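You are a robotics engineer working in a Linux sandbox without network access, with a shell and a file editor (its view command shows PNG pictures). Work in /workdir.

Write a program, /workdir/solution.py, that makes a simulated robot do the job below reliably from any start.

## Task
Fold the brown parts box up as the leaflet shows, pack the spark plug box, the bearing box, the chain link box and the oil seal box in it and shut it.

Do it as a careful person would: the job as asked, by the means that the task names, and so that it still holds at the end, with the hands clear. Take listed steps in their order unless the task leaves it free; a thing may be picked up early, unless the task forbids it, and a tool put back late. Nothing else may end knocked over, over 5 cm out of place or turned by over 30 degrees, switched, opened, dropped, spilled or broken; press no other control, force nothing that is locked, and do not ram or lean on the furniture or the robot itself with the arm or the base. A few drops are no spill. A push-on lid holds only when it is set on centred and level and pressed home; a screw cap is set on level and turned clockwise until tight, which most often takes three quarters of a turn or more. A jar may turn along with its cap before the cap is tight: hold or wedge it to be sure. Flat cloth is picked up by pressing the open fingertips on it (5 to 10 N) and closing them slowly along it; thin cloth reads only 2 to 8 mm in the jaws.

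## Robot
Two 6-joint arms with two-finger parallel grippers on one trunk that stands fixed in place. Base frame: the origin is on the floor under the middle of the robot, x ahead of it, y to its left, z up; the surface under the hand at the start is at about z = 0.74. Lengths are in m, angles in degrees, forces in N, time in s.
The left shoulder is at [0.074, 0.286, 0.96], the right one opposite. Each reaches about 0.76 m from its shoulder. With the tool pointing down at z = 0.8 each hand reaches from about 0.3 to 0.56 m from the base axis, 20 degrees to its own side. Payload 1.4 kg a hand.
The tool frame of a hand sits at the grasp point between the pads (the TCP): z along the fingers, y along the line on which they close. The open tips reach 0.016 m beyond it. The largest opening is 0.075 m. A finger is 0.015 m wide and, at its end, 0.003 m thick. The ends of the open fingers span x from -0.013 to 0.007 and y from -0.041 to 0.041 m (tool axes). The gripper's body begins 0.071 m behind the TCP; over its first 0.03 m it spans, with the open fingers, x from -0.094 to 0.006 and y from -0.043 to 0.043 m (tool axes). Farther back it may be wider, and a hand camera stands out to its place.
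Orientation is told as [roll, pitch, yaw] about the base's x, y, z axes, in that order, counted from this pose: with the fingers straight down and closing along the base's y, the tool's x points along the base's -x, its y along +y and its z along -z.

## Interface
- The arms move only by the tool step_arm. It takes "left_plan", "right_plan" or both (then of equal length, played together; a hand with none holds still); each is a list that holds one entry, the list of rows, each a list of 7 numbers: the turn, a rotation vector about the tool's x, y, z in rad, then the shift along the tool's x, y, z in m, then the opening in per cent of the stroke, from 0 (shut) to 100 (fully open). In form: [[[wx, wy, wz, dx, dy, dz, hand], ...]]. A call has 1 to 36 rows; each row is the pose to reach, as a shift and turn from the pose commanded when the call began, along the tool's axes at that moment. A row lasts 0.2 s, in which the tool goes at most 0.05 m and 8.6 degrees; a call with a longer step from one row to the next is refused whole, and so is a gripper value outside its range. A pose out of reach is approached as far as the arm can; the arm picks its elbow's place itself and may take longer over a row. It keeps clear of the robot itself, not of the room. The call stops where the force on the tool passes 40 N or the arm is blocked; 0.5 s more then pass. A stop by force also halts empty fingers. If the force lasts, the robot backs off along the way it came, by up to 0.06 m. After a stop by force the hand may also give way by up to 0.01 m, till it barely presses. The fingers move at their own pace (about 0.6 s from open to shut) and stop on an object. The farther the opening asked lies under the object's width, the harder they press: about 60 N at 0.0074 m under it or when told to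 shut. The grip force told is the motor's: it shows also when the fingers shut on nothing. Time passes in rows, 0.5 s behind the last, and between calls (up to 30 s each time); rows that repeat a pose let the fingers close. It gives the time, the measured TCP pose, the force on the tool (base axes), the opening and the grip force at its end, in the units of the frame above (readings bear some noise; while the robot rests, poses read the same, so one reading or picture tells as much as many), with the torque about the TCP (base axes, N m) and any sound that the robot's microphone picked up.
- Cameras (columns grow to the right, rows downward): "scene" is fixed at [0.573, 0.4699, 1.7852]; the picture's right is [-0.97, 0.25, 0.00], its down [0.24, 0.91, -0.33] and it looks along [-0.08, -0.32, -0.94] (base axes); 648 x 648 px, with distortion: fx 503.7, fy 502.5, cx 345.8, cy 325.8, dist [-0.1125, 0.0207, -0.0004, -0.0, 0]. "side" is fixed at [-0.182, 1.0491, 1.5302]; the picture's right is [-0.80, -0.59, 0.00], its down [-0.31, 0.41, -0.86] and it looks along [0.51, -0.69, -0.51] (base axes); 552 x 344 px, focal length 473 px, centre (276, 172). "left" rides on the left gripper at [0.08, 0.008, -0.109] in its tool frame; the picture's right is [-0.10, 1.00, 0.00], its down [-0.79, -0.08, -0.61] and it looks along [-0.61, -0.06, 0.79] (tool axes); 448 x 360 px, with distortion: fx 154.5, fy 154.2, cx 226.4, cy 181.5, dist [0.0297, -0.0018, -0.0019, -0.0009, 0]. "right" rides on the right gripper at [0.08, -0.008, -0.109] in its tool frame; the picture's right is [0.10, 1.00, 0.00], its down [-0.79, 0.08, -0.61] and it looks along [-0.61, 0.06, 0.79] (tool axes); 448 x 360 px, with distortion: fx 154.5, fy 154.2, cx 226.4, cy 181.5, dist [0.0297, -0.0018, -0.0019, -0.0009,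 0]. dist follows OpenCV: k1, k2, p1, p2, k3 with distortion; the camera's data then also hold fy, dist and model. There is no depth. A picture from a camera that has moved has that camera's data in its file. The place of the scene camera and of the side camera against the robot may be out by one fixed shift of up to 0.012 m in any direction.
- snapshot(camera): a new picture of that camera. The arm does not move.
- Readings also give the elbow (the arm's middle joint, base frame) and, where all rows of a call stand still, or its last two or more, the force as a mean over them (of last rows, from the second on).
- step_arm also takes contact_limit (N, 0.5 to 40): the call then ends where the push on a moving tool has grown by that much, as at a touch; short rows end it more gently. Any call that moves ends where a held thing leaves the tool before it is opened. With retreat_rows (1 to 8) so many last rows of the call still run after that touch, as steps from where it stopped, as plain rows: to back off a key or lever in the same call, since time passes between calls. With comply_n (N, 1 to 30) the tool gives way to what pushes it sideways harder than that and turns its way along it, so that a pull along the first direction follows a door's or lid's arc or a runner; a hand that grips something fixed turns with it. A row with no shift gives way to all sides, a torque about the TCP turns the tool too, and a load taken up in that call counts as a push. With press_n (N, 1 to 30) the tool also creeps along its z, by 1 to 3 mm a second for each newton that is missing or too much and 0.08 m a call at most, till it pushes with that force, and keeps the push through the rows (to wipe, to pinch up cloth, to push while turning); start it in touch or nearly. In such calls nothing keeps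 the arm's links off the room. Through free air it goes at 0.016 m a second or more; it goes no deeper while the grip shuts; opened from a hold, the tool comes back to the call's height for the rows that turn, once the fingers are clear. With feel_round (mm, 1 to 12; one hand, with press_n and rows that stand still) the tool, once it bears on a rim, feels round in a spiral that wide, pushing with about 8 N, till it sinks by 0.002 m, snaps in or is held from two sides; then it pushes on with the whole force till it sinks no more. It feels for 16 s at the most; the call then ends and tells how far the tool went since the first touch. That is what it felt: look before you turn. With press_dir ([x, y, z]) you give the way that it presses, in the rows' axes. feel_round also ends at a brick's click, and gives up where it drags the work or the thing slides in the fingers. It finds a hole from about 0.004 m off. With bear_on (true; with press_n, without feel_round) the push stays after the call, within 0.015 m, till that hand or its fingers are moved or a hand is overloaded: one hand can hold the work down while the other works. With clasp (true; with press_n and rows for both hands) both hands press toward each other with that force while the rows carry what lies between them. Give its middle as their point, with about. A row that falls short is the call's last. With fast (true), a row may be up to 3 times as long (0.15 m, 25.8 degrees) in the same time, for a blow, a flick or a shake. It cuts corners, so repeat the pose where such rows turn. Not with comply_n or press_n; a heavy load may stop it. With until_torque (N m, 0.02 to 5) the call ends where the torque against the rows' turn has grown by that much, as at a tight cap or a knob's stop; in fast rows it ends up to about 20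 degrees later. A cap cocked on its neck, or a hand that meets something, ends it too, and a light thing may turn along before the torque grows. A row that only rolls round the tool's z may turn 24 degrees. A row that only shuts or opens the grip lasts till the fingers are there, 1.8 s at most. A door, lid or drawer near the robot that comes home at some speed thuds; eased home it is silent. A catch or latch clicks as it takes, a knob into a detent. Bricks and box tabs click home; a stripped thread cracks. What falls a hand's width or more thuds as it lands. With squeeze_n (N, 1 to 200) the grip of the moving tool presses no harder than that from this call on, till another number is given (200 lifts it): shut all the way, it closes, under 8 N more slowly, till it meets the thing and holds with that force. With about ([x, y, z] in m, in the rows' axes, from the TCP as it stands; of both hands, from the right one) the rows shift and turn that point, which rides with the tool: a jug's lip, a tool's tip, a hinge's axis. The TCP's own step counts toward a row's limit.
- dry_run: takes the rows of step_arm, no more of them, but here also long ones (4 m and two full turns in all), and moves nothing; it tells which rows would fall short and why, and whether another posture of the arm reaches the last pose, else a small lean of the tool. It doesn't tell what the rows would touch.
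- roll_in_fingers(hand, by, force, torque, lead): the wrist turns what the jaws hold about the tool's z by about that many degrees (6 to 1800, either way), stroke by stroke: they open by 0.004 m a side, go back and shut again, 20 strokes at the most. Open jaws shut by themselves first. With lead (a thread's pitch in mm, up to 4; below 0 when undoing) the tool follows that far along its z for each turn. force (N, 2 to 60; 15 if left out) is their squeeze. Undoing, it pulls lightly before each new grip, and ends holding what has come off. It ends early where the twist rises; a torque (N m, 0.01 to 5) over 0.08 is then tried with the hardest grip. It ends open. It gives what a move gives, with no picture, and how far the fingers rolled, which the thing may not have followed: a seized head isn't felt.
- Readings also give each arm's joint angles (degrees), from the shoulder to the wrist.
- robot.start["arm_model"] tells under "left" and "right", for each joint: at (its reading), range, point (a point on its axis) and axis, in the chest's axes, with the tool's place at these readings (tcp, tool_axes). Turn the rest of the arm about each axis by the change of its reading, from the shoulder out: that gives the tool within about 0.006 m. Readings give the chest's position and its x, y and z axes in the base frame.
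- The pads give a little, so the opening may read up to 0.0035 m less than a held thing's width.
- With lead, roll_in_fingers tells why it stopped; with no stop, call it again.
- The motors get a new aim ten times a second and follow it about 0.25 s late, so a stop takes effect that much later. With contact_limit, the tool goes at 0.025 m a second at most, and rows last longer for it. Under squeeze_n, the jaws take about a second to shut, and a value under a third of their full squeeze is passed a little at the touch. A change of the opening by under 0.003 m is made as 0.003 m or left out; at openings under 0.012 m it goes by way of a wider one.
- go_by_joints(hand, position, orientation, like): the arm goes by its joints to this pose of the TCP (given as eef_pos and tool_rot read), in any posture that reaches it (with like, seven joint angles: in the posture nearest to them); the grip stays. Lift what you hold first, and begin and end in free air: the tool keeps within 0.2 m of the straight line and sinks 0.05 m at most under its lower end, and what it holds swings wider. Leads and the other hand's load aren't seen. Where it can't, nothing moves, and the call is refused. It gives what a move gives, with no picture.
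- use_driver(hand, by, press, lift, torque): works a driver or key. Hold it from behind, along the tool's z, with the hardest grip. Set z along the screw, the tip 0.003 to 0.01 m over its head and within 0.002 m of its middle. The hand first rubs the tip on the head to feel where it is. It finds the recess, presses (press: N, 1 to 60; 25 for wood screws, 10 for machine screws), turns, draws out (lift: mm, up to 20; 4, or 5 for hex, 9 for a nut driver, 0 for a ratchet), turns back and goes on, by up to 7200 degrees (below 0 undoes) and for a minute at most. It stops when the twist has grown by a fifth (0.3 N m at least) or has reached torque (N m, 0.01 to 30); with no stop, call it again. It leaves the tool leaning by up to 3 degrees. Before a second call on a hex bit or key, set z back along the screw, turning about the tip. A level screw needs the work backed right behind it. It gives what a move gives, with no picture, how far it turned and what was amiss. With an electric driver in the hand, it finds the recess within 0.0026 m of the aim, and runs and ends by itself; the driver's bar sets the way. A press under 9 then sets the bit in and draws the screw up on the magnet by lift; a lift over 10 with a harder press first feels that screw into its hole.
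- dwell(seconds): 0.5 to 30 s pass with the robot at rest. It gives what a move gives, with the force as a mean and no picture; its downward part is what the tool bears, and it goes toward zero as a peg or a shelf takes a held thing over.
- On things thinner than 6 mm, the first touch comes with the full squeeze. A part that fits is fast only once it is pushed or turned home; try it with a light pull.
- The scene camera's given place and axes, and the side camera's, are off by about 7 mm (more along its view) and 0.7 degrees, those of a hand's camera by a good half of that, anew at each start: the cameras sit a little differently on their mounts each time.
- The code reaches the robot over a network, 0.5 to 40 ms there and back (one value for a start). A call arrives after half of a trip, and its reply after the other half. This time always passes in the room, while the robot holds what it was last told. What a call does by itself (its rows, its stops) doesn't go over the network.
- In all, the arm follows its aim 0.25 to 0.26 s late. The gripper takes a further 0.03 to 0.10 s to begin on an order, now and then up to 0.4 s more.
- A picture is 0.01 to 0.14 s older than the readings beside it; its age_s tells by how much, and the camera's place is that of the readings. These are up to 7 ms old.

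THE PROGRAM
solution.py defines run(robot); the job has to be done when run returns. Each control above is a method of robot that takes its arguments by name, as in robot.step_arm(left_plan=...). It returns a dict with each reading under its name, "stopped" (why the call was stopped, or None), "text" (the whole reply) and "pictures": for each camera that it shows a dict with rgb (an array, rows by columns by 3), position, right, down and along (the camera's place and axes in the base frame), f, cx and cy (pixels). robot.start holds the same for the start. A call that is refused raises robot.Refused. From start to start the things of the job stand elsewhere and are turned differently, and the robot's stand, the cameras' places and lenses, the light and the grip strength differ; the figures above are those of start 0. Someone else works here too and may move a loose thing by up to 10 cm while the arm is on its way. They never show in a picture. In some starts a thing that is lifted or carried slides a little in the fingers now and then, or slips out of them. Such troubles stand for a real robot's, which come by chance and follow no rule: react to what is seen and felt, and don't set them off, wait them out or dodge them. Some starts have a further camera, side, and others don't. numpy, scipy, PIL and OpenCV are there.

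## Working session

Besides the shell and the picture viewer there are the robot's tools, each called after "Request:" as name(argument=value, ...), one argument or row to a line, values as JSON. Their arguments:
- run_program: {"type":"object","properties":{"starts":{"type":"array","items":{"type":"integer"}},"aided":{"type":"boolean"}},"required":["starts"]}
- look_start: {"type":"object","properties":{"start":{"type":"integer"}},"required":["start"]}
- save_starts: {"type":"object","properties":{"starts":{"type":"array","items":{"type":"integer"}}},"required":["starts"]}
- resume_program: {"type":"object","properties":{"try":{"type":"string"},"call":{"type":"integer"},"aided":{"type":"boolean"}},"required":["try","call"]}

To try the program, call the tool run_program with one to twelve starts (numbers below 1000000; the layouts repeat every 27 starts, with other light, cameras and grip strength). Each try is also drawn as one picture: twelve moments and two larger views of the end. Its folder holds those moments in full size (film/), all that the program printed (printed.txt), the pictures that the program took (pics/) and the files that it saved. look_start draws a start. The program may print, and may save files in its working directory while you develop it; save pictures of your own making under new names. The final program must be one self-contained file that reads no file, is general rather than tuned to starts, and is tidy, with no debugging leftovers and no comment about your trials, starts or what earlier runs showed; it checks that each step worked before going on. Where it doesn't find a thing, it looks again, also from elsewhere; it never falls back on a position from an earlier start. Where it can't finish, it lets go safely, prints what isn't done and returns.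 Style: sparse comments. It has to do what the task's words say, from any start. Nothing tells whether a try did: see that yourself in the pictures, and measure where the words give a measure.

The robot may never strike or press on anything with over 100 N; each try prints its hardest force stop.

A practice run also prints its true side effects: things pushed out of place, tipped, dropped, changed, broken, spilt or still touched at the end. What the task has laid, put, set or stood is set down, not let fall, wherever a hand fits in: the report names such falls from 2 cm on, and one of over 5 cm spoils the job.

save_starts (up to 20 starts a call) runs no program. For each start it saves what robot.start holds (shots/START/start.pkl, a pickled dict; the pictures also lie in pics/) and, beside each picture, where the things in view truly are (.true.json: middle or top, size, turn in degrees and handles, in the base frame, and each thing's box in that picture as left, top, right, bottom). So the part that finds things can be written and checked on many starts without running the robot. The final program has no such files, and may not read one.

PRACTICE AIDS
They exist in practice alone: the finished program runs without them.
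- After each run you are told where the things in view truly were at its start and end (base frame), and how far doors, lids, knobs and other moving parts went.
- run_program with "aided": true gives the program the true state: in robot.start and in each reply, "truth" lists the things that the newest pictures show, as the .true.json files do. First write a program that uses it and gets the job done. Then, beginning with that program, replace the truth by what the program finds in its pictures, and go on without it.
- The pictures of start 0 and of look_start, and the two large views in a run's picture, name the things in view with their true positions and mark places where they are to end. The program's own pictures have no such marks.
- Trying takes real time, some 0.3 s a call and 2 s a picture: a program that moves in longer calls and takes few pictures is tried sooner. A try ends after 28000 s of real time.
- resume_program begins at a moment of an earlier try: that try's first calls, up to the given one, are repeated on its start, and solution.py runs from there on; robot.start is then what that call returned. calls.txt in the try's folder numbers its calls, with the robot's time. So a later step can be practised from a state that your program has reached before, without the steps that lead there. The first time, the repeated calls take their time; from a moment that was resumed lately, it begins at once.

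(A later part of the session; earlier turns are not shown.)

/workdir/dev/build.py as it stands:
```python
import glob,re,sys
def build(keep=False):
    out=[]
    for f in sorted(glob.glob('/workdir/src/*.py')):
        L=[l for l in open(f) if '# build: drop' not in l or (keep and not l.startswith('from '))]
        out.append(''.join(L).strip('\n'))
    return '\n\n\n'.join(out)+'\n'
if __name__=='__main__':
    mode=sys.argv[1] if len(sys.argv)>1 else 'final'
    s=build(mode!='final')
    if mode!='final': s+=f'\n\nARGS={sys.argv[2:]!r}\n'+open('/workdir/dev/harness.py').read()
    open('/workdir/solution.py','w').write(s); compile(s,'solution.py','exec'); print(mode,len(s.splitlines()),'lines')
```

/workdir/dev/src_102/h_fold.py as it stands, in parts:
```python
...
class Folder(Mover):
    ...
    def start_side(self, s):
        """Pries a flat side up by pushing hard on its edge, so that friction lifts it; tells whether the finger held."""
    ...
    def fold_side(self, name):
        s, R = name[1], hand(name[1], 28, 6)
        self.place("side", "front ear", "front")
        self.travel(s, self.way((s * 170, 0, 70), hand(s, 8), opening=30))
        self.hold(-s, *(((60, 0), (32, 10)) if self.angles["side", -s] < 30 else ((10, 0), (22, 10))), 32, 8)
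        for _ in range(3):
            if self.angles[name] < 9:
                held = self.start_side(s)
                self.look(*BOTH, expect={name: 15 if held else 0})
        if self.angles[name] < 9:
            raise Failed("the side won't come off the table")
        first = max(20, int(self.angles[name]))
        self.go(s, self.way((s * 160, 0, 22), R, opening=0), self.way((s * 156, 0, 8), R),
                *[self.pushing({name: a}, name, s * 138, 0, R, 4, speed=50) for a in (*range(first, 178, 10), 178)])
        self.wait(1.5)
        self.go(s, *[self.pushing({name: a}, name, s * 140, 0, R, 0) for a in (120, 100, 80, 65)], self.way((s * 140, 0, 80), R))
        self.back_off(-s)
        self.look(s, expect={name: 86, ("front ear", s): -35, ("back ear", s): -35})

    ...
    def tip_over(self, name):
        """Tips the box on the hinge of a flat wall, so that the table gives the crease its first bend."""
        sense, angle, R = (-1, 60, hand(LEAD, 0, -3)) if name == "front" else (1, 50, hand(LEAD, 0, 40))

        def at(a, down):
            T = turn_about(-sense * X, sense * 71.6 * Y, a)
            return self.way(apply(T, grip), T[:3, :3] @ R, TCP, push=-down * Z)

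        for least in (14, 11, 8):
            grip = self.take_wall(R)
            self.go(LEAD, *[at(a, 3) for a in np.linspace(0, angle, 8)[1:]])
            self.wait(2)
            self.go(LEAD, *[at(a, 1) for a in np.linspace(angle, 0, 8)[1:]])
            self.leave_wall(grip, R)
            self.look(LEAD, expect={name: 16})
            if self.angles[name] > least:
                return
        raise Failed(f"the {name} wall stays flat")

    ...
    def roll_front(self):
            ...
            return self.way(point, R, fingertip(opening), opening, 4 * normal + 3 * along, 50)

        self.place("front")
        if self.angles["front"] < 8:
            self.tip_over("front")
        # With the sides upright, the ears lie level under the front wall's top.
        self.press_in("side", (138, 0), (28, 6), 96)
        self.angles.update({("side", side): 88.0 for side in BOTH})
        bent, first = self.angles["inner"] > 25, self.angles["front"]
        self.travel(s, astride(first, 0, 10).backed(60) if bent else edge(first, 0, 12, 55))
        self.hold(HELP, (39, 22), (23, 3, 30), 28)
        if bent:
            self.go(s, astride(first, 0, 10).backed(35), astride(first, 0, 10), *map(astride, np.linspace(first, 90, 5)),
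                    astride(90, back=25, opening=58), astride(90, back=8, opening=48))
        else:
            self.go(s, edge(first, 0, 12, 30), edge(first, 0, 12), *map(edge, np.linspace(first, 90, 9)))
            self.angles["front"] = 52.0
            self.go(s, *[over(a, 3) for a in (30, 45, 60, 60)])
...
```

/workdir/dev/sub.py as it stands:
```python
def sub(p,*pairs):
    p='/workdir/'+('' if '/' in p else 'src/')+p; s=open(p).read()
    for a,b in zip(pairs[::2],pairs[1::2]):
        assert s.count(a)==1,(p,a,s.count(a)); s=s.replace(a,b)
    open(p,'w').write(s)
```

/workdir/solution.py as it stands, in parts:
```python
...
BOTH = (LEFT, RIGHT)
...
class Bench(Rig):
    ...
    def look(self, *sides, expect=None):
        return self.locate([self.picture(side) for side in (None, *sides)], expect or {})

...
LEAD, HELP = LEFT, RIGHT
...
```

```bash
cd /workdir && for s in 144 145; do echo == $s; cat runs/102*start$s/printed.txt; done; ls runs | tail -5; for d in runs/103*; do echo $d; grep -n 'front=\|!!\| t=' $d/log.txt | cut -c1-220 | head -60; done
```

```text
== 144
lock the front wall: the front wall's tabs haven't clicked home
lock the front wall: the front wall's tabs haven't clicked home
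lock the front wall: the front wall's tabs haven't clicked home
pack the chain link box: the chain link box isn't in the fingers
== 145
fold the right side: the side won't come off the table
pack the spark plug box: the spark plug box isn't seen
pack the chain link box: the chain link box isn't in the fingers
102_start145
102_start146
102_start147
103_start140
103_start144
runs/103_start140
1:0 t=0 cpu=2 FIND THE BLANK
15:19 t=36 cpu=8 LAY THE BLANK READY
49:70 t=133 cpu=37 FOLD THE LEFT SIDE
65:91 t=177 cpu=49 FOLD THE RIGHT SIDE
97:126 t=242 cpu=63 FOLD THE LEFT FRONT EAR
122:155 t=290 cpu=70 FOLD THE RIGHT FRONT EAR
138:174 t=320 cpu=76 LOCK THE FRONT WALL
147: 186 tip_over box(454,158,-91) err(2,5,-0.6) front=18/22 Ls=83/88 Lfe=89/88 Lbe=-40/-40 Rs=84/82 Rfe=95/90 Rbe=-38 m 53 21 [-2 -2  0]
150: 191 stay box(453,157,-90) err(3,4,-0.4) front=18/22 Ls=85/88 Lfe=89/88 Lbe=-40/-40 Rs=84/82 Rfe=94/90 Rbe=-38/-37 m 48 32 26 [-1 -1 -1] [1 2 1]
154: 196 stay box(453,154,-91) err(3,4,-0.5) front=19/22 Ls=87/88 Lfe=89/88 Lbe=-40 Rs=89/86 Rfe=93/90 Rbe=-38/-37 m 62 23 [ 0 -2 -1]
157: 200 hold box(454,155,-91) err(3,4,-0.2) front=20/22 Ls=87/88 Lfe=89/88 Lbe=-40 Rs=89/86 Rfe=91/90 Rbe=-38/-37 m 58 16 [ 0 -1 -1]
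172:212 t=386 cpu=83 PRESS THE FRONT WALL HOME
178:218 t=398 cpu=84 FOLD THE LEFT BACK EAR
202:246 t=446 cpu=100 FOLD THE RIGHT BACK EAR
221:265 t=476 cpu=108 RAISE THE BACK WALL
250:301 t=539 cpu=121 PACK THE BEARING BOX
272:325 t=581 cpu=125 PACK THE SPARK PLUG BOX
284:338 t=607 cpu=127 PACK THE CHAIN LINK BOX
296:351 t=632 cpu=128 PACK THE OIL SEAL BOX
308:364 t=656 cpu=130 FOLD THE LEFT WING
331:389 t=701 cpu=141 FOLD THE RIGHT WING
353:413 t=740 cpu=149 FOLD THE RIGHT WING
375:437 t=775 cpu=153 FOLD THE FLAP
411:473 t=834 cpu=164 SHUT THE LID
467:END 534 t=995 undone []
runs/103_start144
1:0 t=0 cpu=2 FIND THE BLANK
15:19 t=37 cpu=8 LAY THE BLANK READY
98:131 t=188 cpu=48 FOLD THE LEFT SIDE
114:152 t=222 cpu=52 FOLD THE RIGHT SIDE
130:173 t=256 cpu=57 FOLD THE LEFT FRONT EAR
146:192 t=283 cpu=59 FOLD THE RIGHT FRONT EAR
162:211 t=310 cpu=62 LOCK THE FRONT WALL
171: 223 tip_over box(457,51,-84) err(-3,1,0.3) front=2/22 Ls=87/88 Lfe=90/89 Lbe=-40/-40 Rs=85/82 Rfe=93/91 Rbe=-37 m 57 31 [-1 -1  0]
173: 226 stay box(457,51,-84) err(-3,0,0.4) front=2/22 Ls=88/88 Lfe=90/89 Lbe=-40/-40 Rs=85/82 Rfe=93/91 Rbe=-38 m 56 29 [2 0 0]
179: 234 tip_over box(462,47,-84) err(-3,0,0.4) front=5/24 Ls=89/88 Lfe=89/89 Lbe=-40/-40 Rs=86/82 Rfe=93/91 Rbe=-38 m 56 31 [ 0 -1  0]
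181: 237 stay box(462,47,-84) err(-3,0,0.4) front=5/24 Ls=89/88 Lfe=89/89 Lbe=-40/-40 Rs=86/82 Rfe=92/91 Rbe=-38 m 57 30 [ 2 -1  0]
187: 245 tip_over box(466,43,-84) err(-3,1,0.4) front=17/24 Ls=90/88 Lfe=89/89 Lbe=-40/-40 Rs=86/82 Rfe=92/91 Rbe=-38 m 56 32 [-1 -1  0]
190: 250 stay box(466,42,-83) err(-2,0,0.6) front=17/24 Ls=89/88 Lfe=90/89 Lbe=-40/-40 Rs=86/82 Rfe=92/91 Rbe=-38/-37 m 71 36 21 [-1 -1  1] [1 2 0]
194: 255 stay box(468,41,-83) err(-1,0,0.7) front=17/24 Ls=89/88 Lfe=90/89 Lbe=-40 Rs=88/86 Rfe=92/91 Rbe=-38/-37 m 50 24 [0 0 0]
197: 259 hold box(468,42,-83) err(-2,1,0.7) front=17/24 Ls=89/88 Lfe=90/89 Lbe=-40 Rs=89/86 Rfe=91/91 Rbe=-38/-37 m 48 20 [0 0 0]
211:270 t=406 cpu=70 PRESS THE FRONT WALL HOME
217:276 t=418 cpu=71 FOLD THE LEFT BACK EAR
241:304 t=456 cpu=78 FOLD THE RIGHT BACK EAR
257:323 t=480 cpu=81 RAISE THE BACK WALL
278:350 t=524 cpu=87 PACK THE BEARING BOX
291:364 t=547 cpu=89 PACK THE SPARK PLUG BOX
303:377 t=572 cpu=90 PACK THE CHAIN LINK BOX
315:390 t=598 cpu=92 PACK THE OIL SEAL BOX
327:403 t=622 cpu=93 FOLD THE LEFT WING
350:428 t=665 cpu=102 FOLD THE RIGHT WING
372:452 t=699 cpu=109 FOLD THE FLAP
405:488 t=758 cpu=119 SHUT THE LID
448:END 539 t=898 undone []
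```

```bash
cd /workdir && cat src/g_place.py
```

```text
from f_bench import *  # build: drop

# The left hand leads, because the board with the small boxes is in the right one's way.
LEAD, HELP = LEFT, RIGHT
TCP = vec(0, 0, 0)
FLEX = 4
TOOL = np.vstack([FINGER, HAND, (-43, 0, -205, 50)])


def probes(sides, *postures):
    """Postures (x toward the hand's own side, y, z, its lean, how much the lean matters) of these hands in the box frame."""
    return [(s, (s * x, y, z), hand(s, *lean), weight) for s in sides for x, y, z, lean, weight in postures]


ON_LID, ON_WING = (0, 198, 3, (28, 22), 0.5), (91, 205, 18, (-5, 20), 0.3)
WORK = {
    "side": [*probes(BOTH, (160, 0, 3, (8,), 3), (158, 0, 10, (28, 6), 1)),
             *probes([HELP], (60, 0, 3, (32, 10), 1)), *probes([LEAD], (10, 0, 3, (22, 10), 1))],
    "front ear": probes(BOTH, (110, -120, 20, (32, 15, -10), 0.5), (35, 45, 3, (18, 10), 1)),
    "front": [*probes([LEAD], (55, -195, 20, (16, 16, 90), 1), (55, -40, 20, (16, 3, 90), 3), (55, -68, 10, (16, -14, 90), 1),
                      (96, 0, 15, (0, -3), 1)),
              *probes([HELP], (39, 22, 3, (23, 3, 30), 3), (122, 0, 35, (28, 6), 1))],
    "back ear": probes(BOTH, (110, 125, 20, (32,), 0.5), (55, 80, 33, (8,), 1), (35, -30, 3, (18, 10), 1)),
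    "back": [*probes([LEAD], (96, 0, 15, (0, 40), 1), (96, 35, 65, (0, -10), 1), (148, 205, 4, (48, 12), 0.3), (156, 200, 55, (48, 12), 0.3)),
             *probes([HELP], (35, -35, 3, (22, 15, 45), 1))],
    "pack": probes([RIGHT], (-55, 22, 10, (20, 0, 90), 3), (-35, -32, 10, (20, 0, 90), 3)),
    "wing": [*probes(BOTH, (160, 205, 20, (42, 20), 0.5), (124, 205, 4, (42, 20), 0.5), ON_LID), *probes([LEAD], ON_WING)],
    "flap": [*probes([LEAD], (58, 299, 4, (55, 22), 0.7), (110, 299, 20, (55, 22), 0.2)), *probes([HELP], ON_LID, ON_WING)],
    "shut": [*probes([LEAD], (120, 208, 20, (55, 15), 0.5), (25, 38, 78, (38,), 1)),
             *probes([HELP], (97, -45, 52, (55, 10), 1), (0, -100, 80, (35, 20, 90), 1), ON_WING)],
}


class Mover(Bench):
    """Finds a place where the hands can do a piece of work on the box, and slides the box there."""

    def card_spheres(self, margin):
        points = carry(frames_of(np.eye(4), self.angles), RIM_PANEL, RIM)[::4]
        return np.c_[points, np.full(len(points), margin)]

    def crowding(self, places, spheres, hands=False):
        """For each place (x, y, yaw), how badly these spheres of the box frame would lack room."""
        x, y, yaw = np.array(places, float).T[..., None]
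        a, b, z, r = spheres.T
        points = np.dstack(np.broadcast_arrays(x + a * cos(yaw) - b * sin(yaw), y + a * sin(yaw) + b * cos(yaw), z + TABLE))
        body = np.maximum(points[..., 0] - 175, points[..., 2] - 890) if hands else np.inf
        return (r - np.minimum(self.clearance(points), body)).max(1).clip(0)

    def strain(self, place, work, starts):
        """How far the arms would fall short of a work's postures, or lack room in them, with the box at this place."""
        B, total = flat_pose(*place), 0
        for i, (side, point, R, weight) in enumerate(WORK[work]):
            arm = self.arms[side]
            starts[work, i], miss, lean = arm.solve(apply(B, point), B[:3, :3] @ R, TIP, starts.get((work, i)))
            spheres = arm.bulk(starts[work, i])[2 * len(FINGER):]
            lack = (spheres[:, 3] + 18 - self.clearance(spheres[:, :3])).max().clip(0)
            total += miss ** 2 + weight * (lean / 3) ** 2 + lack ** 2 / 8
        return total

    def better_place(self, works, slack):
        """The best place for the first work, with some regard to the later ones, unless the present one is nearly as good."""
        shares, card, starts = {**dict.fromkeys(works, 0.15), works[0]: 1}, self.card_spheres(14), {}
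        tools = {work: np.vstack([np.c_[(TOOL[:, :3] - TIP) @ R.T + point, TOOL[:, 3] + 6] for _, point, R, _ in WORK[work]]) for work in works}

        def costs(places, allowed=0):
            x, y, yaw = places.T
            lacks = [(1, self.crowding(places, card)), (1, self.edge + 62 - x)]
            lacks += [(share, self.crowding(places, tools[work], True)) for work, share in shares.items()]
            if "pack" in shares:
                # The raised lid must not hang over the small boxes.
                lacks.append((shares["pack"], self.crowding(places, card * (1, 1, 0, 0) + (0, 0, 42, 32))))
            oddness = (wrap(yaw + 90) / 10) ** 2 + (y / 100) ** 2 + ((x - 390) / 80) ** 2
            return oddness + sum(share * (lack - allowed).clip(0) ** 2 / 4 for share, lack in lacks)

        def cost(place, limit=np.inf, allowed=0):
            total = costs(place[None], allowed)[0]
            for work, share in shares.items():
                total += share * self.strain(place, work, starts) if total < limit else 0
            return total

        needed, least = cost(place_of(self.B), allowed=7) - slack, np.inf
        if needed <= 0:
            return None
        starts.clear()
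        for yaw, x in itertools.product((-90, -80, -100, -70, -110), range(280, 520, 20)):
            places = np.array([(x, y, yaw) for y in range(-40, 300, 8)], float)
            place = places[costs(places).argmin()]
            if (total := cost(place, least)) < least:
                least, best = total, place
        for size in (16, 16, 16, 8, 8, 4):
            for step in itertools.product((0, -size, size), (0, -size, size), (0, -size / 4, size / 4)):
                if (total := cost(best + step, least)) < least - 0.3:
                    least, best = total, best + step
        return best if least < needed else None

    def track_to(self, place):
        """Places through which the box slides to the given one, clear of what lies round it."""
        start = vec(*self.B[:2, 3], place[2] - wrap(place[2] - yaw_of(self.B)))
        line = np.linspace(start, place, int(max(norm((place - start) * (1, 1, 3.5)) / 25, 3)) + 1)
        grid = np.array(list(itertools.product(np.arange(-120, 121, 10.0), repeat=2)))
        card, hops = self.card_spheres(45), norm(grid[:, None] - grid) ** 2
        cost, came = np.where(norm(grid) == 0, 0, np.inf), []
        for x, y, yaw in line[1:]:
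            places = np.c_[grid + (x, y), np.full(len(grid), yaw)]
            came.append((cost + hops).argmin(1))
            lack = self.crowding(places, card)
            cost = (cost + hops).min(1) + lack ** 2 + 30 * (lack - 31).clip(0) ** 2 + 5 * (self.edge + 50 - places[:, 0]).clip(0) ** 2
        k = norm(grid).argmin()
        for point, source in zip(line[:0:-1], came[::-1]):
            point[:2] += grid[k]
            k = source[k]
        return line

    def drag(self, track):
        """Slides the flat blank along the first part of a track, under a fingertip of each hand."""
        track = track[np.abs(track[:, 2] - track[0, 2]) <= 50]
        across, spots = rot(Z, -track[:, 2].mean()) @ Y, {}
        for s in BOTH:
            spots[s] = THICK * Z + min((-s * r * across for r in (120, 110, 85)),
                                       key=lambda p: max(-8, min(beyond(panel[3], p) for panel in PANELS.values())))

        def at(s, place, up=0, on=0, **options):
            point = apply(flat_pose(*place), spots[s])
            return Way(point + up * Z + on, AHEAD @ hand(s, 15, between(point[0], (230, 335), (-25, 10))), **options)

        for s in BOTH:
            self.travel(s, at(s, track[0], 60, opening=0))
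        self.stay(*BOTH)
        self.move({s: [at(s, track[0], 10), at(s, track[0], speed=40), at(s, track[0], push=-10 * Z)] for s in BOTH})
        pull = dict.fromkeys(BOTH, 8)
        for s in BOTH:
            spots[s][2] = self.here(s)[2]
        for a, b in zip(track, track[1:]):
            ahead = {s: unit(at(s, b).point - at(s, a).point) for s in BOTH}
            ways = {s: at(s, b, on=FLEX * ahead[s], push=pull[s] * ahead[s] - 8 * Z, speed=100) for s in BOTH}
            self.move({s: [ways[s]] for s in BOTH})
            pull = {s: np.clip(pull[s] + 0.7 * self.arms[s].lacking(ways[s], ahead[s]), 2, 16) for s in BOTH}
        self.move({s: [at(s, b, push=-8 * Z), at(s, b), at(s, b, 70)] for s in BOTH})
        self.B = flat_pose(*track[-1])
        self.look(*BOTH)

    def stay(self, *sides, expect=None):
        """Looks once more before the hands come down."""
        before = self.B
        self.look(*sides, expect=expect)
        if apart(before, self.B) > 20:
            raise Failed("the box has moved")

    def pinch(self, side, way, what):
        self.go(side, *[way] * 5, squeeze_n=45)
        if not 0.8 < self.arms[side].width < 7:
            raise Failed(f"the {what} isn't in the fingers")

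    def let_go(self, side, *ways):
        self.go(side, *map(self.arms[side].relaxed, (None, 30)), *ways, squeeze_n=200)

    def take_wall(self, R):
        """Grips a side wall from above, and gives the point that is held."""
        grip = vec(LEAD * 96.5, -35 if self.angles["lid"] > 15 else 0, 39 if self.packed else 31.5)
        self.park(HELP)
        self.travel(LEAD, self.way(grip + 65 * Z, R, TCP, 32))
        self.stay(LEAD)
        wall = turn_about(*hinge(("side", LEAD)), self.angles["side", LEAD] - 90)
        self.go(LEAD, *[self.way(apply(wall, grip + up * Z), wall[:3, :3] @ R, TCP, speed=100) for up in (40, 0)])
        self.pinch(LEAD, self.way(grip, R, TCP, 0), "side wall")
        return grip

    def leave_wall(self, grip, R):
        self.let_go(LEAD, *[self.way(grip + up * Z, R, TCP) for up in (0, 70)])

    def shift(self, track):
        nearest = min(apply(flat_pose(*place), (LEAD * 96.5, 0, 0))[0] for place in track)
        R, ways = hand(LEAD, 0, between(nearest, (215, 290), (-25, 8))), []
        grip = self.take_wall(R)
        for place in track[1:]:
            self.B = flat_pose(*place)
            ways.append(self.way(grip, R, TCP, speed=100))
        self.go(LEAD, *ways)
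        self.leave_wall(grip, R)
        self.look(LEAD, expect=self.now("back") if self.angles["lid"] > 15 else None)

    def place(self, *works, slack=10):
        for _ in range(9):
            goal, before = self.better_place(works, slack + 15 * self.attempt), self.B
            if goal is None:
                return
            if self.angles["side", LEAD] > 60:
                self.shift(self.track_to(goal))
            else:
                self.drag(self.track_to(goal))
            slack += 2 if apart(before, self.B) > 6 else 10
        raise Failed("the box won't go to its place")
```

```bash
cd /workdir && PYTHONPATH=dev python - <<'E'
from sub import sub
sub('h_fold.py',
'''        for _ in range(3):
            if self.angles[name] < 9:
                held = self.start_side(s)
                self.look(*BOTH, expect={name: 15 if held else 0})
''',
'''        # A finger that meets no edge has slid over a flat side, or under one that was lifted before.
        for missed in (0, 33, 33):
            if self.angles[name] < 9:
                held = self.start_side(s)
                self.look(*BOTH, expect={name: 15 if held else missed})
''',
'''        bent, first = self.angles["inner"] > 25, self.angles["front"]
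''',
'''        bent = self.angles["inner"] > 25
        first = self.angles["front"] if bent else min(self.angles["front"], 20)
''',
'''            self.look(LEAD, expect={name: 16})
''',
'''            self.look(LEAD, expect={name: angle / 3})
''')
E
python dev/build.py && diff solution.py dev/final_102.py; cp solution.py dev/final_104.py
```

```text
final 1899 lines
1391,1392c1391
<         # A finger that meets no edge has slid over a flat side, or under one that was lifted before.
<         for missed in (0, 33, 33):
---
>         for _ in range(3):
1395c1394
<                 self.look(*BOTH, expect={name: 15 if held else missed})
---
>                 self.look(*BOTH, expect={name: 15 if held else 0})
1443c1442
<             self.look(LEAD, expect={name: angle / 3})
---
>             self.look(LEAD, expect={name: 16})
1491,1492c1490
<         bent = self.angles["inner"] > 25
<         first = self.angles["front"] if bent else min(self.angles["front"], 20)
---
>         bent, first = self.angles["inner"] > 25, self.angles["front"]
```

Request:
run_program(
  starts=[148,149,150,151,152,153,154,155,156,157,171,172],
)

```text
start 148: the program ran to its end; ended at 798 s after 509 calls; force stops 0; side effects: none; picture: runs/104_start148/film.png
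truly, at the start (base frame, m): brown parts box middle [0.463, 0.1, 0.741], turned 17.0 degrees; spark plug box middle [0.582, -0.263, 0.76], turned 128.0 degrees; brown parts box inside top [0.463, 0.102, 0.743], turned 17.0 degrees; bearing box middle [0.529, -0.196, 0.758], turned 128.0 degrees; chain link box middle [0.491, -0.335, 0.758], turned 128.0 degrees; oil seal box middle [0.438, -0.268, 0.757], turned 128.0 degrees; brown parts box left side middle [0.347, 0.065, 0.741], turned to 0.0 degrees (shut 90.0, open 0.0); brown parts box left back ear middle [0.318, 0.157, 0.741], turned to 0.0 degrees (shut 90.0, open 0.0); brown parts box left front ear middle [0.375, -0.029, 0.741], turned to -0.0 degrees (shut 90.0, open 0.0); brown parts box left lid wing middle [0.301, 0.252, 0.741], turned to 0.0 degrees (shut 90.0, open 0.0); brown parts box back wall middle [0.435, 0.193, 0.741], turned to -0.0 degrees (shut 90.0, open 0.0); brown parts box front wall middle [0.492, 0.007, 0.741], turned to -0.0 degrees (shut 90.0, open 0.0); brown parts box wall top middle [0.5, -0.02, 0.741], turned to -0.0 degrees (shut 90.0, open 0.0); brown parts box inner wall middle [0.509, -0.048, 0.741], turned to -0.0 degrees (shut 90.0, open 0.0); brown parts box lid middle [0.408, 0.281, 0.741], turned to 0.0 degrees (shut 90.0, open 0.0); brown parts box right side middle [0.58, 0.136, 0.741], turned to 0.0 degrees (shut 90.0, open 0.0)
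truly, at the end (base frame, m): brown parts box middle [0.381, 0.027, 0.741], turned -87.0 degrees; spark plug box middle [0.348, 0.059, 0.754], turned -177.0 degrees; brown parts box inside top [0.383, 0.028, 0.743], turned -87.0 degrees; bearing box middle [0.399, 0.077, 0.752], turned -177.0 degrees; chain link box middle [0.422, 0.016, 0.752], turned -177.0 degrees; oil seal box middle [0.366, -0.024, 0.751], turned -178.0 degrees; brown parts box left side middle [0.376, 0.124, 0.767], turned to 90.5 degrees (shut 90.0, open 0.0); brown parts box left front ear middle [0.309, 0.091, 0.767], turned to 89.6 degrees (shut 90.0, open 0.0); brown parts box left lid wing middle [0.381, 0.118, 0.77], turned to 94.2 degrees (shut 90.0, open 0.0); order board middle [0.509, -0.264, 0.744], turned 128.0 degrees; brown parts box right front ear middle [0.316, -0.043, 0.766], turned to 89.6 degrees (shut 90.0, open 0.0); brown parts box wall top middle [0.312, 0.024, 0.793], turned to 90.3 degrees (shut 90.0, open 0.0); brown parts box right side middle [0.386, -0.068, 0.767], turned to 91.5 degrees (shut 90.0, open 0.0); brown parts box right lid wing middle [0.391, -0.063, 0.77], turned to 94.8 degrees (shut 90.0, open 0.0); brown parts box left back ear middle [0.446, 0.099, 0.767], turned to 89.5 degrees (shut 90.0, open 0.0); brown parts box front wall middle [0.309, 0.024, 0.767], turned to 89.4 degrees (shut 90.0, open 0.0)
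truly, parts that move: brown parts box left side turns from 90 (shut) to 0 (open) degrees: 0 at the start, 0 to 161.2 on the way, 90.5 at the end; brown parts box left back ear turns from 90 (shut) to 0 (open) degrees: 0 at the start, -78.8 to 157.8 on the way, 89.5 at the end; brown parts box left front ear turns from 90 (shut) to 0 (open) degrees: -0 at the start, -78.9 to 158.2 on the way, 89.6 at the end; brown parts box left lid wing turns from 90 (shut) to 0 (open) degrees: 0 at the start, 0 to 172 on the way, 94.2 at the end; brown parts box back wall turns from 90 (shut) to 0 (open) degrees: -0 at the start, -1.1 to 90.5 on the way, 87.7 at the end; brown parts box front wall turns from 90 (shut) to 0 (open) degrees: -0 at the start, -0 to 90.5 on the way, 89.4 at the end; brown parts box wall top turns from 90 (shut) to 0 (open) degrees: -0 at the start, -0 to 97.9 on the way, 90.3 at the end; brown parts box inner wall turns from 90 (shut) to 0 (open) degrees: -0 at the start, -0 to 104 on the way, 88.9 at the end

start 149: the program ran to its end; ended at 771 s after 481 calls; force stops 0; side effects: none; picture: runs/104_start149/film.png
truly, at the start (base frame, m): brown parts box middle [0.437, 0.197, 0.741], turned -14.0 degrees; spark plug box middle [0.353, -0.316, 0.76], turned -36.0 degrees; brown parts box inside top [0.438, 0.199, 0.743], turned -14.0 degrees; bearing box middle [0.421, -0.366, 0.758], turned -36.0 degrees; chain link box middle [0.421, -0.222, 0.758], turned -36.0 degrees; oil seal box middle [0.49, -0.273, 0.757], turned -36.0 degrees; brown parts box left front ear middle [0.296, 0.131, 0.741], turned to -0.0 degrees (shut 90.0, open 0.0); brown parts box inner wall middle [0.401, 0.047, 0.741], turned to -0.0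 degrees (shut 90.0, open 0.0); brown parts box wall top middle [0.408, 0.074, 0.741], turned to -0.0 degrees (shut 90.0, open 0.0); brown parts box front wall middle [0.414, 0.103, 0.741], turned to -0.0 degrees (shut 90.0, open 0.0); brown parts box left side middle [0.318, 0.226, 0.741], turned to 0.0 degrees (shut 90.0, open 0.0); brown parts box right front ear middle [0.533, 0.074, 0.741], turned to -0.0 degrees (shut 90.0, open 0.0); brown parts box left back ear middle [0.341, 0.32, 0.741], turned to 0.0 degrees (shut 90.0, open 0.0); order board middle [0.423, -0.296, 0.744], turned -36.0 degrees; brown parts box back wall middle [0.46, 0.292, 0.741], turned to -0.0 degrees (shut 90.0, open 0.0); brown parts box right side middle [0.556, 0.168, 0.741], turned to 0.0 degrees (shut 90.0, open 0.0)
truly, at the end (base frame, m): brown parts box middle [0.356, 0.023, 0.741], turned -84.0 degrees; spark plug box middle [0.325, 0.05, 0.754], turned 6.0 degrees; brown parts box inside top [0.358, 0.023, 0.743], turned -84.0 degrees; bearing box middle [0.373, 0.07, 0.752], turned 97.0 degrees; chain link box middle [0.397, 0.013, 0.752], turned 7.0 degrees; oil seal box middle [0.345, -0.028, 0.751], turned 6.0 degrees; order board middle [0.423, -0.296, 0.744], turned -36.0 degrees; brown parts box left side middle [0.346, 0.118, 0.767], turned to 90.3 degrees (shut 90.0, open 0.0); brown parts box left lid wing middle [0.351, 0.113, 0.77], turned to 93.6 degrees (shut 90.0, open 0.0); brown parts box right front ear middle [0.296, -0.051, 0.766], turned to 89.6 degrees (shut 90.0, open 0.0); brown parts box right side middle [0.367, -0.073, 0.767], turned to 91.5 degrees (shut 90.0, open 0.0); brown parts box right lid wing middle [0.371, -0.067, 0.77], turned to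 94.3 degrees (shut 90.0, open 0.0); brown parts box left back ear middle [0.417, 0.098, 0.767], turned to 89.5 degrees (shut 90.0, open 0.0); brown parts box wall top middle [0.288, 0.015, 0.792], turned to 91.1 degrees (shut 90.0, open 0.0); brown parts box front wall middle [0.285, 0.015, 0.767], turned to 89.4 degrees (shut 90.0, open 0.0); brown parts box inner wall middle [0.292, 0.015, 0.767], turned to 88.1 degrees (shut 90.0, open 0.0)
truly, parts that move: brown parts box left front ear turns from 90 (shut) to 0 (open) degrees: -0 at the start, -78.6 to 156.9 on the way, 89.6 at the end; brown parts box inner wall turns from 90 (shut) to 0 (open) degrees: -0 at the start, -0 to 109.6 on the way, 88.1 at the end; brown parts box wall top turns from 90 (shut) to 0 (open) degrees: -0 at the start, -0 to 97.8 on the way, 91.1 at the end; brown parts box front wall turns from 90 (shut) to 0 (open) degrees: -0 at the start, -0 to 90.6 on the way, 89.4 at the end; brown parts box left side turns from 90 (shut) to 0 (open) degrees: 0 at the start, 0 to 161.1 on the way, 90.3 at the end; brown parts box right front ear turns from 90 (shut) to 0 (open) degrees: -0 at the start, -77.5 to 158.7 on the way, 89.6 at the end; brown parts box left back ear turns from 90 (shut) to 0 (open) degrees: 0 at the start, -78.6 to 159.7 on the way, 89.5 at the end; brown parts box back wall turns from 90 (shut) to 0 (open) degrees: -0 at the start, -1.1 to 90.5 on the way, 87.7 at the end

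start 150: the program ran to its end; ended at 776 s after 485 calls; force stops 0; side effects: none; picture: runs/104_start150/film.png
truly, at the start (base frame, m): brown parts box middle [0.366, 0.126, 0.741], turned -62.0 degrees; spark plug box middle [0.52, -0.188, 0.76], turned 140.0 degrees; brown parts box inside top [0.367, 0.126, 0.743], turned -62.0 degrees; bearing box middle [0.455, -0.133, 0.758], turned 140.0 degrees; chain link box middle [0.445, -0.277, 0.758], turned 140.0 degrees; oil seal box middle [0.38, -0.222, 0.757], turned 140.0 degrees; brown parts box wall top middle [0.254, 0.067, 0.741], turned to -0.0 degrees (shut 90.0, open 0.0); brown parts box inner wall middle [0.229, 0.053, 0.741], turned to -0.0 degrees (shut 90.0, open 0.0); brown parts box front wall middle [0.28, 0.08, 0.741], turned to -0.0 degrees (shut 90.0, open 0.0); brown parts box right front ear middle [0.337, -0.028, 0.741], turned to -0.0 degrees (shut 90.0, open 0.0); order board middle [0.448, -0.204, 0.744], turned 140.0 degrees; brown parts box right side middle [0.423, 0.018, 0.741], turned to 0.0 degrees (shut 90.0, open 0.0); brown parts box left front ear middle [0.223, 0.188, 0.741], turned to -0.0 degrees (shut 90.0, open 0.0); brown parts box left side middle [0.309, 0.234, 0.741], turned to 0.0 degrees (shut 90.0, open 0.0); brown parts box back wall middle [0.452, 0.171, 0.741], turned to -0.0 degrees (shut 90.0, open 0.0); brown parts box right back ear middle [0.508, 0.063, 0.741], turned to 0.0 degrees (shut 90.0, open 0.0)
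truly, at the end (base frame, m): brown parts box middle [0.352, 0.057, 0.741], turned -85.0 degrees; spark plug box middle [0.322, 0.09, 0.754], turned -176.0 degrees; brown parts box inside top [0.354, 0.057, 0.743], turned -85.0 degrees; bearing box middle [0.371, 0.107, 0.752], turned -177.0 degrees; chain link box middle [0.395, 0.048, 0.752], turned -176.0 degrees; oil seal box middle [0.339, 0.008, 0.751], turned -178.0 degrees; brown parts box left side middle [0.343, 0.153, 0.767], turned to 90.4 degrees (shut 90.0, open 0.0); brown parts box left lid wing middle [0.349, 0.147, 0.77], turned to 94.0 degrees (shut 90.0, open 0.0); brown parts box left front ear middle [0.278, 0.117, 0.767], turned to 89.6 degrees (shut 90.0, open 0.0); brown parts box left back ear middle [0.414, 0.13, 0.767], turned to 89.5 degrees (shut 90.0, open 0.0); brown parts box wall top middle [0.284, 0.05, 0.792], turned to 90.8 degrees (shut 90.0, open 0.0); order board middle [0.448, -0.204, 0.744], turned 140.0 degrees; brown parts box front wall middle [0.281, 0.05, 0.767], turned to 89.4 degrees (shut 90.0, open 0.0); brown parts box inner wall middle [0.288, 0.051, 0.767], turned to 88.4 degrees (shut 90.0, open 0.0); brown parts box lid middle [0.359, 0.057, 0.789], turned to 95.1 degrees (shut 90.0, open 0.0); brown parts box lid flap middle [0.292, 0.051, 0.765], turned to 84.6 degrees (shut 90.0, open 0.0)
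truly, parts that move: brown parts box wall top turns from 90 (shut) to 0 (open) degrees: -0 at the start, -0 to 97.7 on the way, 90.8 at the end; brown parts box inner wall turns from 90 (shut) to 0 (open) degrees: -0 at the start, -0 to 110.4 on the way, 88.4 at the end; brown parts box front wall turns from 90 (shut) to 0 (open) degrees: -0 at the start, -0 to 90.6 on the way, 89.4 at the end; brown parts box right front ear turns from 90 (shut) to 0 (open) degrees: -0 at the start, -76.5 to 158.3 on the way, 89.6 at the end; brown parts box right side turns from 90 (shut) to 0 (open) degrees: 0 at the start, 0 to 160.5 on the way, 91.5 at the end; brown parts box left front ear turns from 90 (shut) to 0 (open) degrees: -0 at the start, -78.9 to 157.5 on the way, 89.6 at the end; brown parts box left side turns from 90 (shut) to 0 (open) degrees: 0 at the start, 0 to 161.3 on the way, 90.4 at the end; brown parts box back wall turns from 90 (shut) to 0 (open) degrees: -0 at the start, -1.1 to 90.5 on the way, 87.7 at the end
pack the oil seal box: the small box has slipped out

start 151: the program ran to its end; ended at 805 s after 491 calls; force stops 1, the hardest at 40 N; side effects: none; picture: runs/104_start151/film.png
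truly, at the start (base frame, m): brown parts box middle [0.454, 0.242, 0.741], turned -172.0 degrees; spark plug box middle [0.535, -0.229, 0.76], turned -66.0 degrees; brown parts box inside top [0.454, 0.24, 0.743], turned -172.0 degrees; bearing box middle [0.569, -0.307, 0.758], turned -66.0 degrees; chain link box middle [0.641, -0.183, 0.758], turned -66.0 degrees; oil seal box middle [0.675, -0.26, 0.757], turned -66.0 degrees; brown parts box right back ear middle [0.346, 0.13, 0.741], turned to 0.0 degrees (shut 90.0, open 0.0); brown parts box right lid wing middle [0.37, 0.036, 0.741], turned to 0.0 degrees (shut 90.0, open 0.0); brown parts box right side middle [0.333, 0.225, 0.741], turned to 0.0 degrees (shut 90.0, open 0.0); brown parts box back wall middle [0.467, 0.146, 0.741], turned to -0.0 degrees (shut 90.0, open 0.0); brown parts box lid middle [0.48, 0.054, 0.741], turned to 0.0 degrees (shut 90.0, open 0.0); brown parts box lid flap middle [0.492, -0.032, 0.741], turned to 0.0 degrees (shut 90.0, open 0.0); brown parts box right front ear middle [0.32, 0.322, 0.741], turned to -0.0 degrees (shut 90.0, open 0.0); brown parts box left lid wing middle [0.59, 0.066, 0.741], turned to 0.0 degrees (shut 90.0, open 0.0); brown parts box left back ear middle [0.588, 0.163, 0.741], turned to 0.0 degrees (shut 90.0, open 0.0); brown parts box front wall middle [0.441, 0.338, 0.741], turned to -0.0 degrees (shut 90.0, open 0.0)
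truly, at the end (base frame, m): brown parts box middle [0.379, 0.022, 0.741], turned -85.0 degrees; spark plug box middle [0.347, 0.054, 0.754], turned 4.0 degrees; brown parts box inside top [0.381, 0.022, 0.743], turned -85.0 degrees; chain link box middle [0.421, 0.009, 0.752], turned 3.0 degrees; oil seal box middle [0.367, -0.03, 0.751], turned 3.0 degrees; brown parts box left side middle [0.371, 0.118, 0.767], turned to 90.2 degrees (shut 90.0, open 0.0); brown parts box left lid wing middle [0.377, 0.113, 0.77], turned to 94.3 degrees (shut 90.0, open 0.0); brown parts box left front ear middle [0.305, 0.083, 0.767], turned to 89.6 degrees (shut 90.0, open 0.0); brown parts box right front ear middle [0.316, -0.05, 0.766], turned to 89.6 degrees (shut 90.0, open 0.0); brown parts box right side middle [0.387, -0.074, 0.767], turned to 91.5 degrees (shut 90.0, open 0.0); brown parts box right lid wing middle [0.391, -0.068, 0.77], turned to 94.1 degrees (shut 90.0, open 0.0); brown parts box left back ear middle [0.442, 0.095, 0.767], turned to 89.5 degrees (shut 90.0, open 0.0); brown parts box wall top middle [0.311, 0.017, 0.793], turned to 87.9 degrees (shut 90.0, open 0.0); brown parts box front wall middle [0.307, 0.016, 0.767], turned to 89.4 degrees (shut 90.0, open 0.0); brown parts box inner wall middle [0.314, 0.017, 0.768], turned to 91.3 degrees (shut 90.0, open 0.0); brown parts box lid flap middle [0.319, 0.017, 0.765], turned to 84.6 degrees (shut 90.0, open 0.0)
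truly, parts that move: brown parts box right back ear turns from 90 (shut) to 0 (open) degrees: 0 at the start, -76.9 to 155.2 on the way, 89.5 at the end; brown parts box right lid wing turns from 90 (shut) to 0 (open) degrees: 0 at the start, 0 to 172 on the way, 94.1 at the end; brown parts box right side turns from 90 (shut) to 0 (open) degrees: 0 at the start, 0 to 160.6 on the way, 91.5 at the end; brown parts box back wall turns from 90 (shut) to 0 (open) degrees: -0 at the start, -1.1 to 90.5 on the way, 87.7 at the end; brown parts box lid turns from 90 (shut) to 0 (open) degrees: 0 at the start, -3.8 to 95.1 on the way, 95.1 at the end; brown parts box lid flap turns from 90 (shut) to 0 (open) degrees: 0 at the start, 0 to 128.1 on the way, 84.6 at the end; brown parts box right front ear turns from 90 (shut) to 0 (open) degrees: -0 at the start, -76.9 to 155.8 on the way, 89.6 at the end; brown parts box left lid wing turns from 90 (shut) to 0 (open) degrees: 0 at the start, 0 to 172 on the way, 94.3 at the end
lay the blank ready: the arm stopped: stopped in row 2 (left hand): the force on the tool passed its limit at 40 N (the readings are from after the stop); the commanded pose is now the measured one

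start 152: the program ran to its end; ended at 748 s after 457 calls; force stops 0; side effects: none; picture: runs/104_start152/film.png
truly, at the start (base frame, m): brown parts box middle [0.405, 0.166, 0.741], turned -83.0 degrees; spark plug box middle [0.407, -0.184, 0.76], turned -62.0 degrees; brown parts box inside top [0.407, 0.166, 0.743], turned -83.0 degrees; bearing box middle [0.447, -0.259, 0.758], turned -62.0 degrees; chain link box middle [0.509, -0.129, 0.758], turned -62.0 degrees; oil seal box middle [0.549, -0.204, 0.757], turned -62.0 degrees; brown parts box front wall middle [0.309, 0.154, 0.741], turned to -0.0 degrees (shut 90.0, open 0.0); brown parts box wall top middle [0.28, 0.15, 0.741], turned to -0.0 degrees (shut 90.0, open 0.0); brown parts box right front ear middle [0.324, 0.033, 0.741], turned to -0.0 degrees (shut 90.0, open 0.0); brown parts box inner wall middle [0.252, 0.146, 0.741], turned to -0.0 degrees (shut 90.0, open 0.0); brown parts box right side middle [0.421, 0.045, 0.741], turned to 0.0 degrees (shut 90.0, open 0.0); brown parts box left front ear middle [0.293, 0.275, 0.741], turned to -0.0 degrees (shut 90.0, open 0.0); order board middle [0.479, -0.196, 0.744], turned -62.0 degrees; brown parts box left side middle [0.389, 0.287, 0.741], turned to 0.0 degrees (shut 90.0, open 0.0); brown parts box back wall middle [0.502, 0.179, 0.741], turned to -0.0 degrees (shut 90.0, open 0.0); brown parts box right back ear middle [0.517, 0.058, 0.741], turned to 0.0 degrees (shut 90.0, open 0.0)
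truly, at the end (base frame, m): brown parts box middle [0.357, 0.057, 0.741], turned -82.0 degrees; spark plug box middle [0.323, 0.086, 0.754], turned 8.0 degrees; brown parts box inside top [0.359, 0.058, 0.743], turned -82.0 degrees; bearing box middle [0.37, 0.109, 0.752], turned 9.0 degrees; chain link box middle [0.399, 0.052, 0.752], turned 8.0 degrees; oil seal box middle [0.346, 0.004, 0.751], turned 8.0 degrees; brown parts box left side middle [0.343, 0.153, 0.767], turned to 90.1 degrees (shut 90.0, open 0.0); brown parts box left lid wing middle [0.349, 0.148, 0.77], turned to 94.9 degrees (shut 90.0, open 0.0); brown parts box left front ear middle [0.279, 0.114, 0.767], turned to 89.6 degrees (shut 90.0, open 0.0); brown parts box left back ear middle [0.415, 0.135, 0.767], turned to 89.5 degrees (shut 90.0, open 0.0); brown parts box wall top middle [0.289, 0.047, 0.792], turned to 93.2 degrees (shut 90.0, open 0.0); order board middle [0.479, -0.196, 0.744], turned -62.0 degrees; brown parts box lid middle [0.364, 0.059, 0.789], turned to 95.1 degrees (shut 90.0, open 0.0); brown parts box front wall middle [0.286, 0.047, 0.767], turned to 89.5 degrees (shut 90.0, open 0.0); brown parts box inner wall middle [0.293, 0.048, 0.767], turned to 86.0 degrees (shut 90.0, open 0.0); brown parts box lid flap middle [0.297, 0.049, 0.765], turned to 84.6 degrees (shut 90.0, open 0.0)
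truly, parts that move: brown parts box front wall turns from 90 (shut) to 0 (open) degrees: -0 at the start, -0 to 90.6 on the way, 89.5 at the end; brown parts box wall top turns from 90 (shut) to 0 (open) degrees: -0 at the start, -0 to 97.8 on the way, 93.2 at the end; brown parts box right front ear turns from 90 (shut) to 0 (open) degrees: -0 at the start, -76.7 to 157.5 on the way, 89.6 at the end; brown parts box inner wall turns from 90 (shut) to 0 (open) degrees: -0 at the start, -0 to 107.4 on the way, 86 at the end; brown parts box right side turns from 90 (shut) to 0 (open) degrees: 0 at the start, 0 to 160.5 on the way, 91.5 at the end; brown parts box left front ear turns from 90 (shut) to 0 (open) degrees: -0 at the start, -78.9 to 156.6 on the way, 89.6 at the end; brown parts box left side turns from 90 (shut) to 0 (open) degrees: 0 at the start, 0 to 161.6 on the way, 90.1 at the end; brown parts box back wall turns from 90 (shut) to 0 (open) degrees: -0 at the start, -1.1 to 90.5 on the way, 87.7 at the end

start 153: the program ran to its end; ended at 793 s after 497 calls; force stops 0; side effects: none; picture: runs/104_start153/film.png
truly, at the start (base frame, m): brown parts box middle [0.52, 0.134, 0.741], turned 4.0 degrees; spark plug box middle [0.479, -0.33, 0.76], turned -18.0 degrees; brown parts box inside top [0.52, 0.135, 0.743], turned 4.0 degrees; bearing box middle [0.56, -0.356, 0.758], turned -18.0 degrees; chain link box middle [0.514, -0.22, 0.758], turned -18.0 degrees; oil seal box middle [0.595, -0.245, 0.757], turned -18.0 degrees; brown parts box left side middle [0.398, 0.124, 0.741], turned to 0.0 degrees (shut 90.0, open 0.0); order board middle [0.539, -0.289, 0.744], turned -18.0 degrees; brown parts box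 left front ear middle [0.406, 0.027, 0.741], turned to -0.0 degrees (shut 90.0, open 0.0); brown parts box left back ear middle [0.391, 0.221, 0.741], turned to 0.0 degrees (shut 90.0, open 0.0); brown parts box inner wall middle [0.532, -0.021, 0.741], turned to -0.0 degrees (shut 90.0, open 0.0); brown parts box front wall middle [0.528, 0.037, 0.741], turned to -0.0 degrees (shut 90.0, open 0.0); brown parts box left lid wing middle [0.395, 0.317, 0.741], turned to 0.0 degrees (shut 90.0, open 0.0); brown parts box wall top middle [0.53, 0.008, 0.741], turned to -0.0 degrees (shut 90.0, open 0.0); brown parts box back wall middle [0.513, 0.231, 0.741], turned to -0.0 degrees (shut 90.0, open 0.0); brown parts box lid middle [0.506, 0.322, 0.741], turned to 0.0 degrees (shut 90.0, open 0.0)
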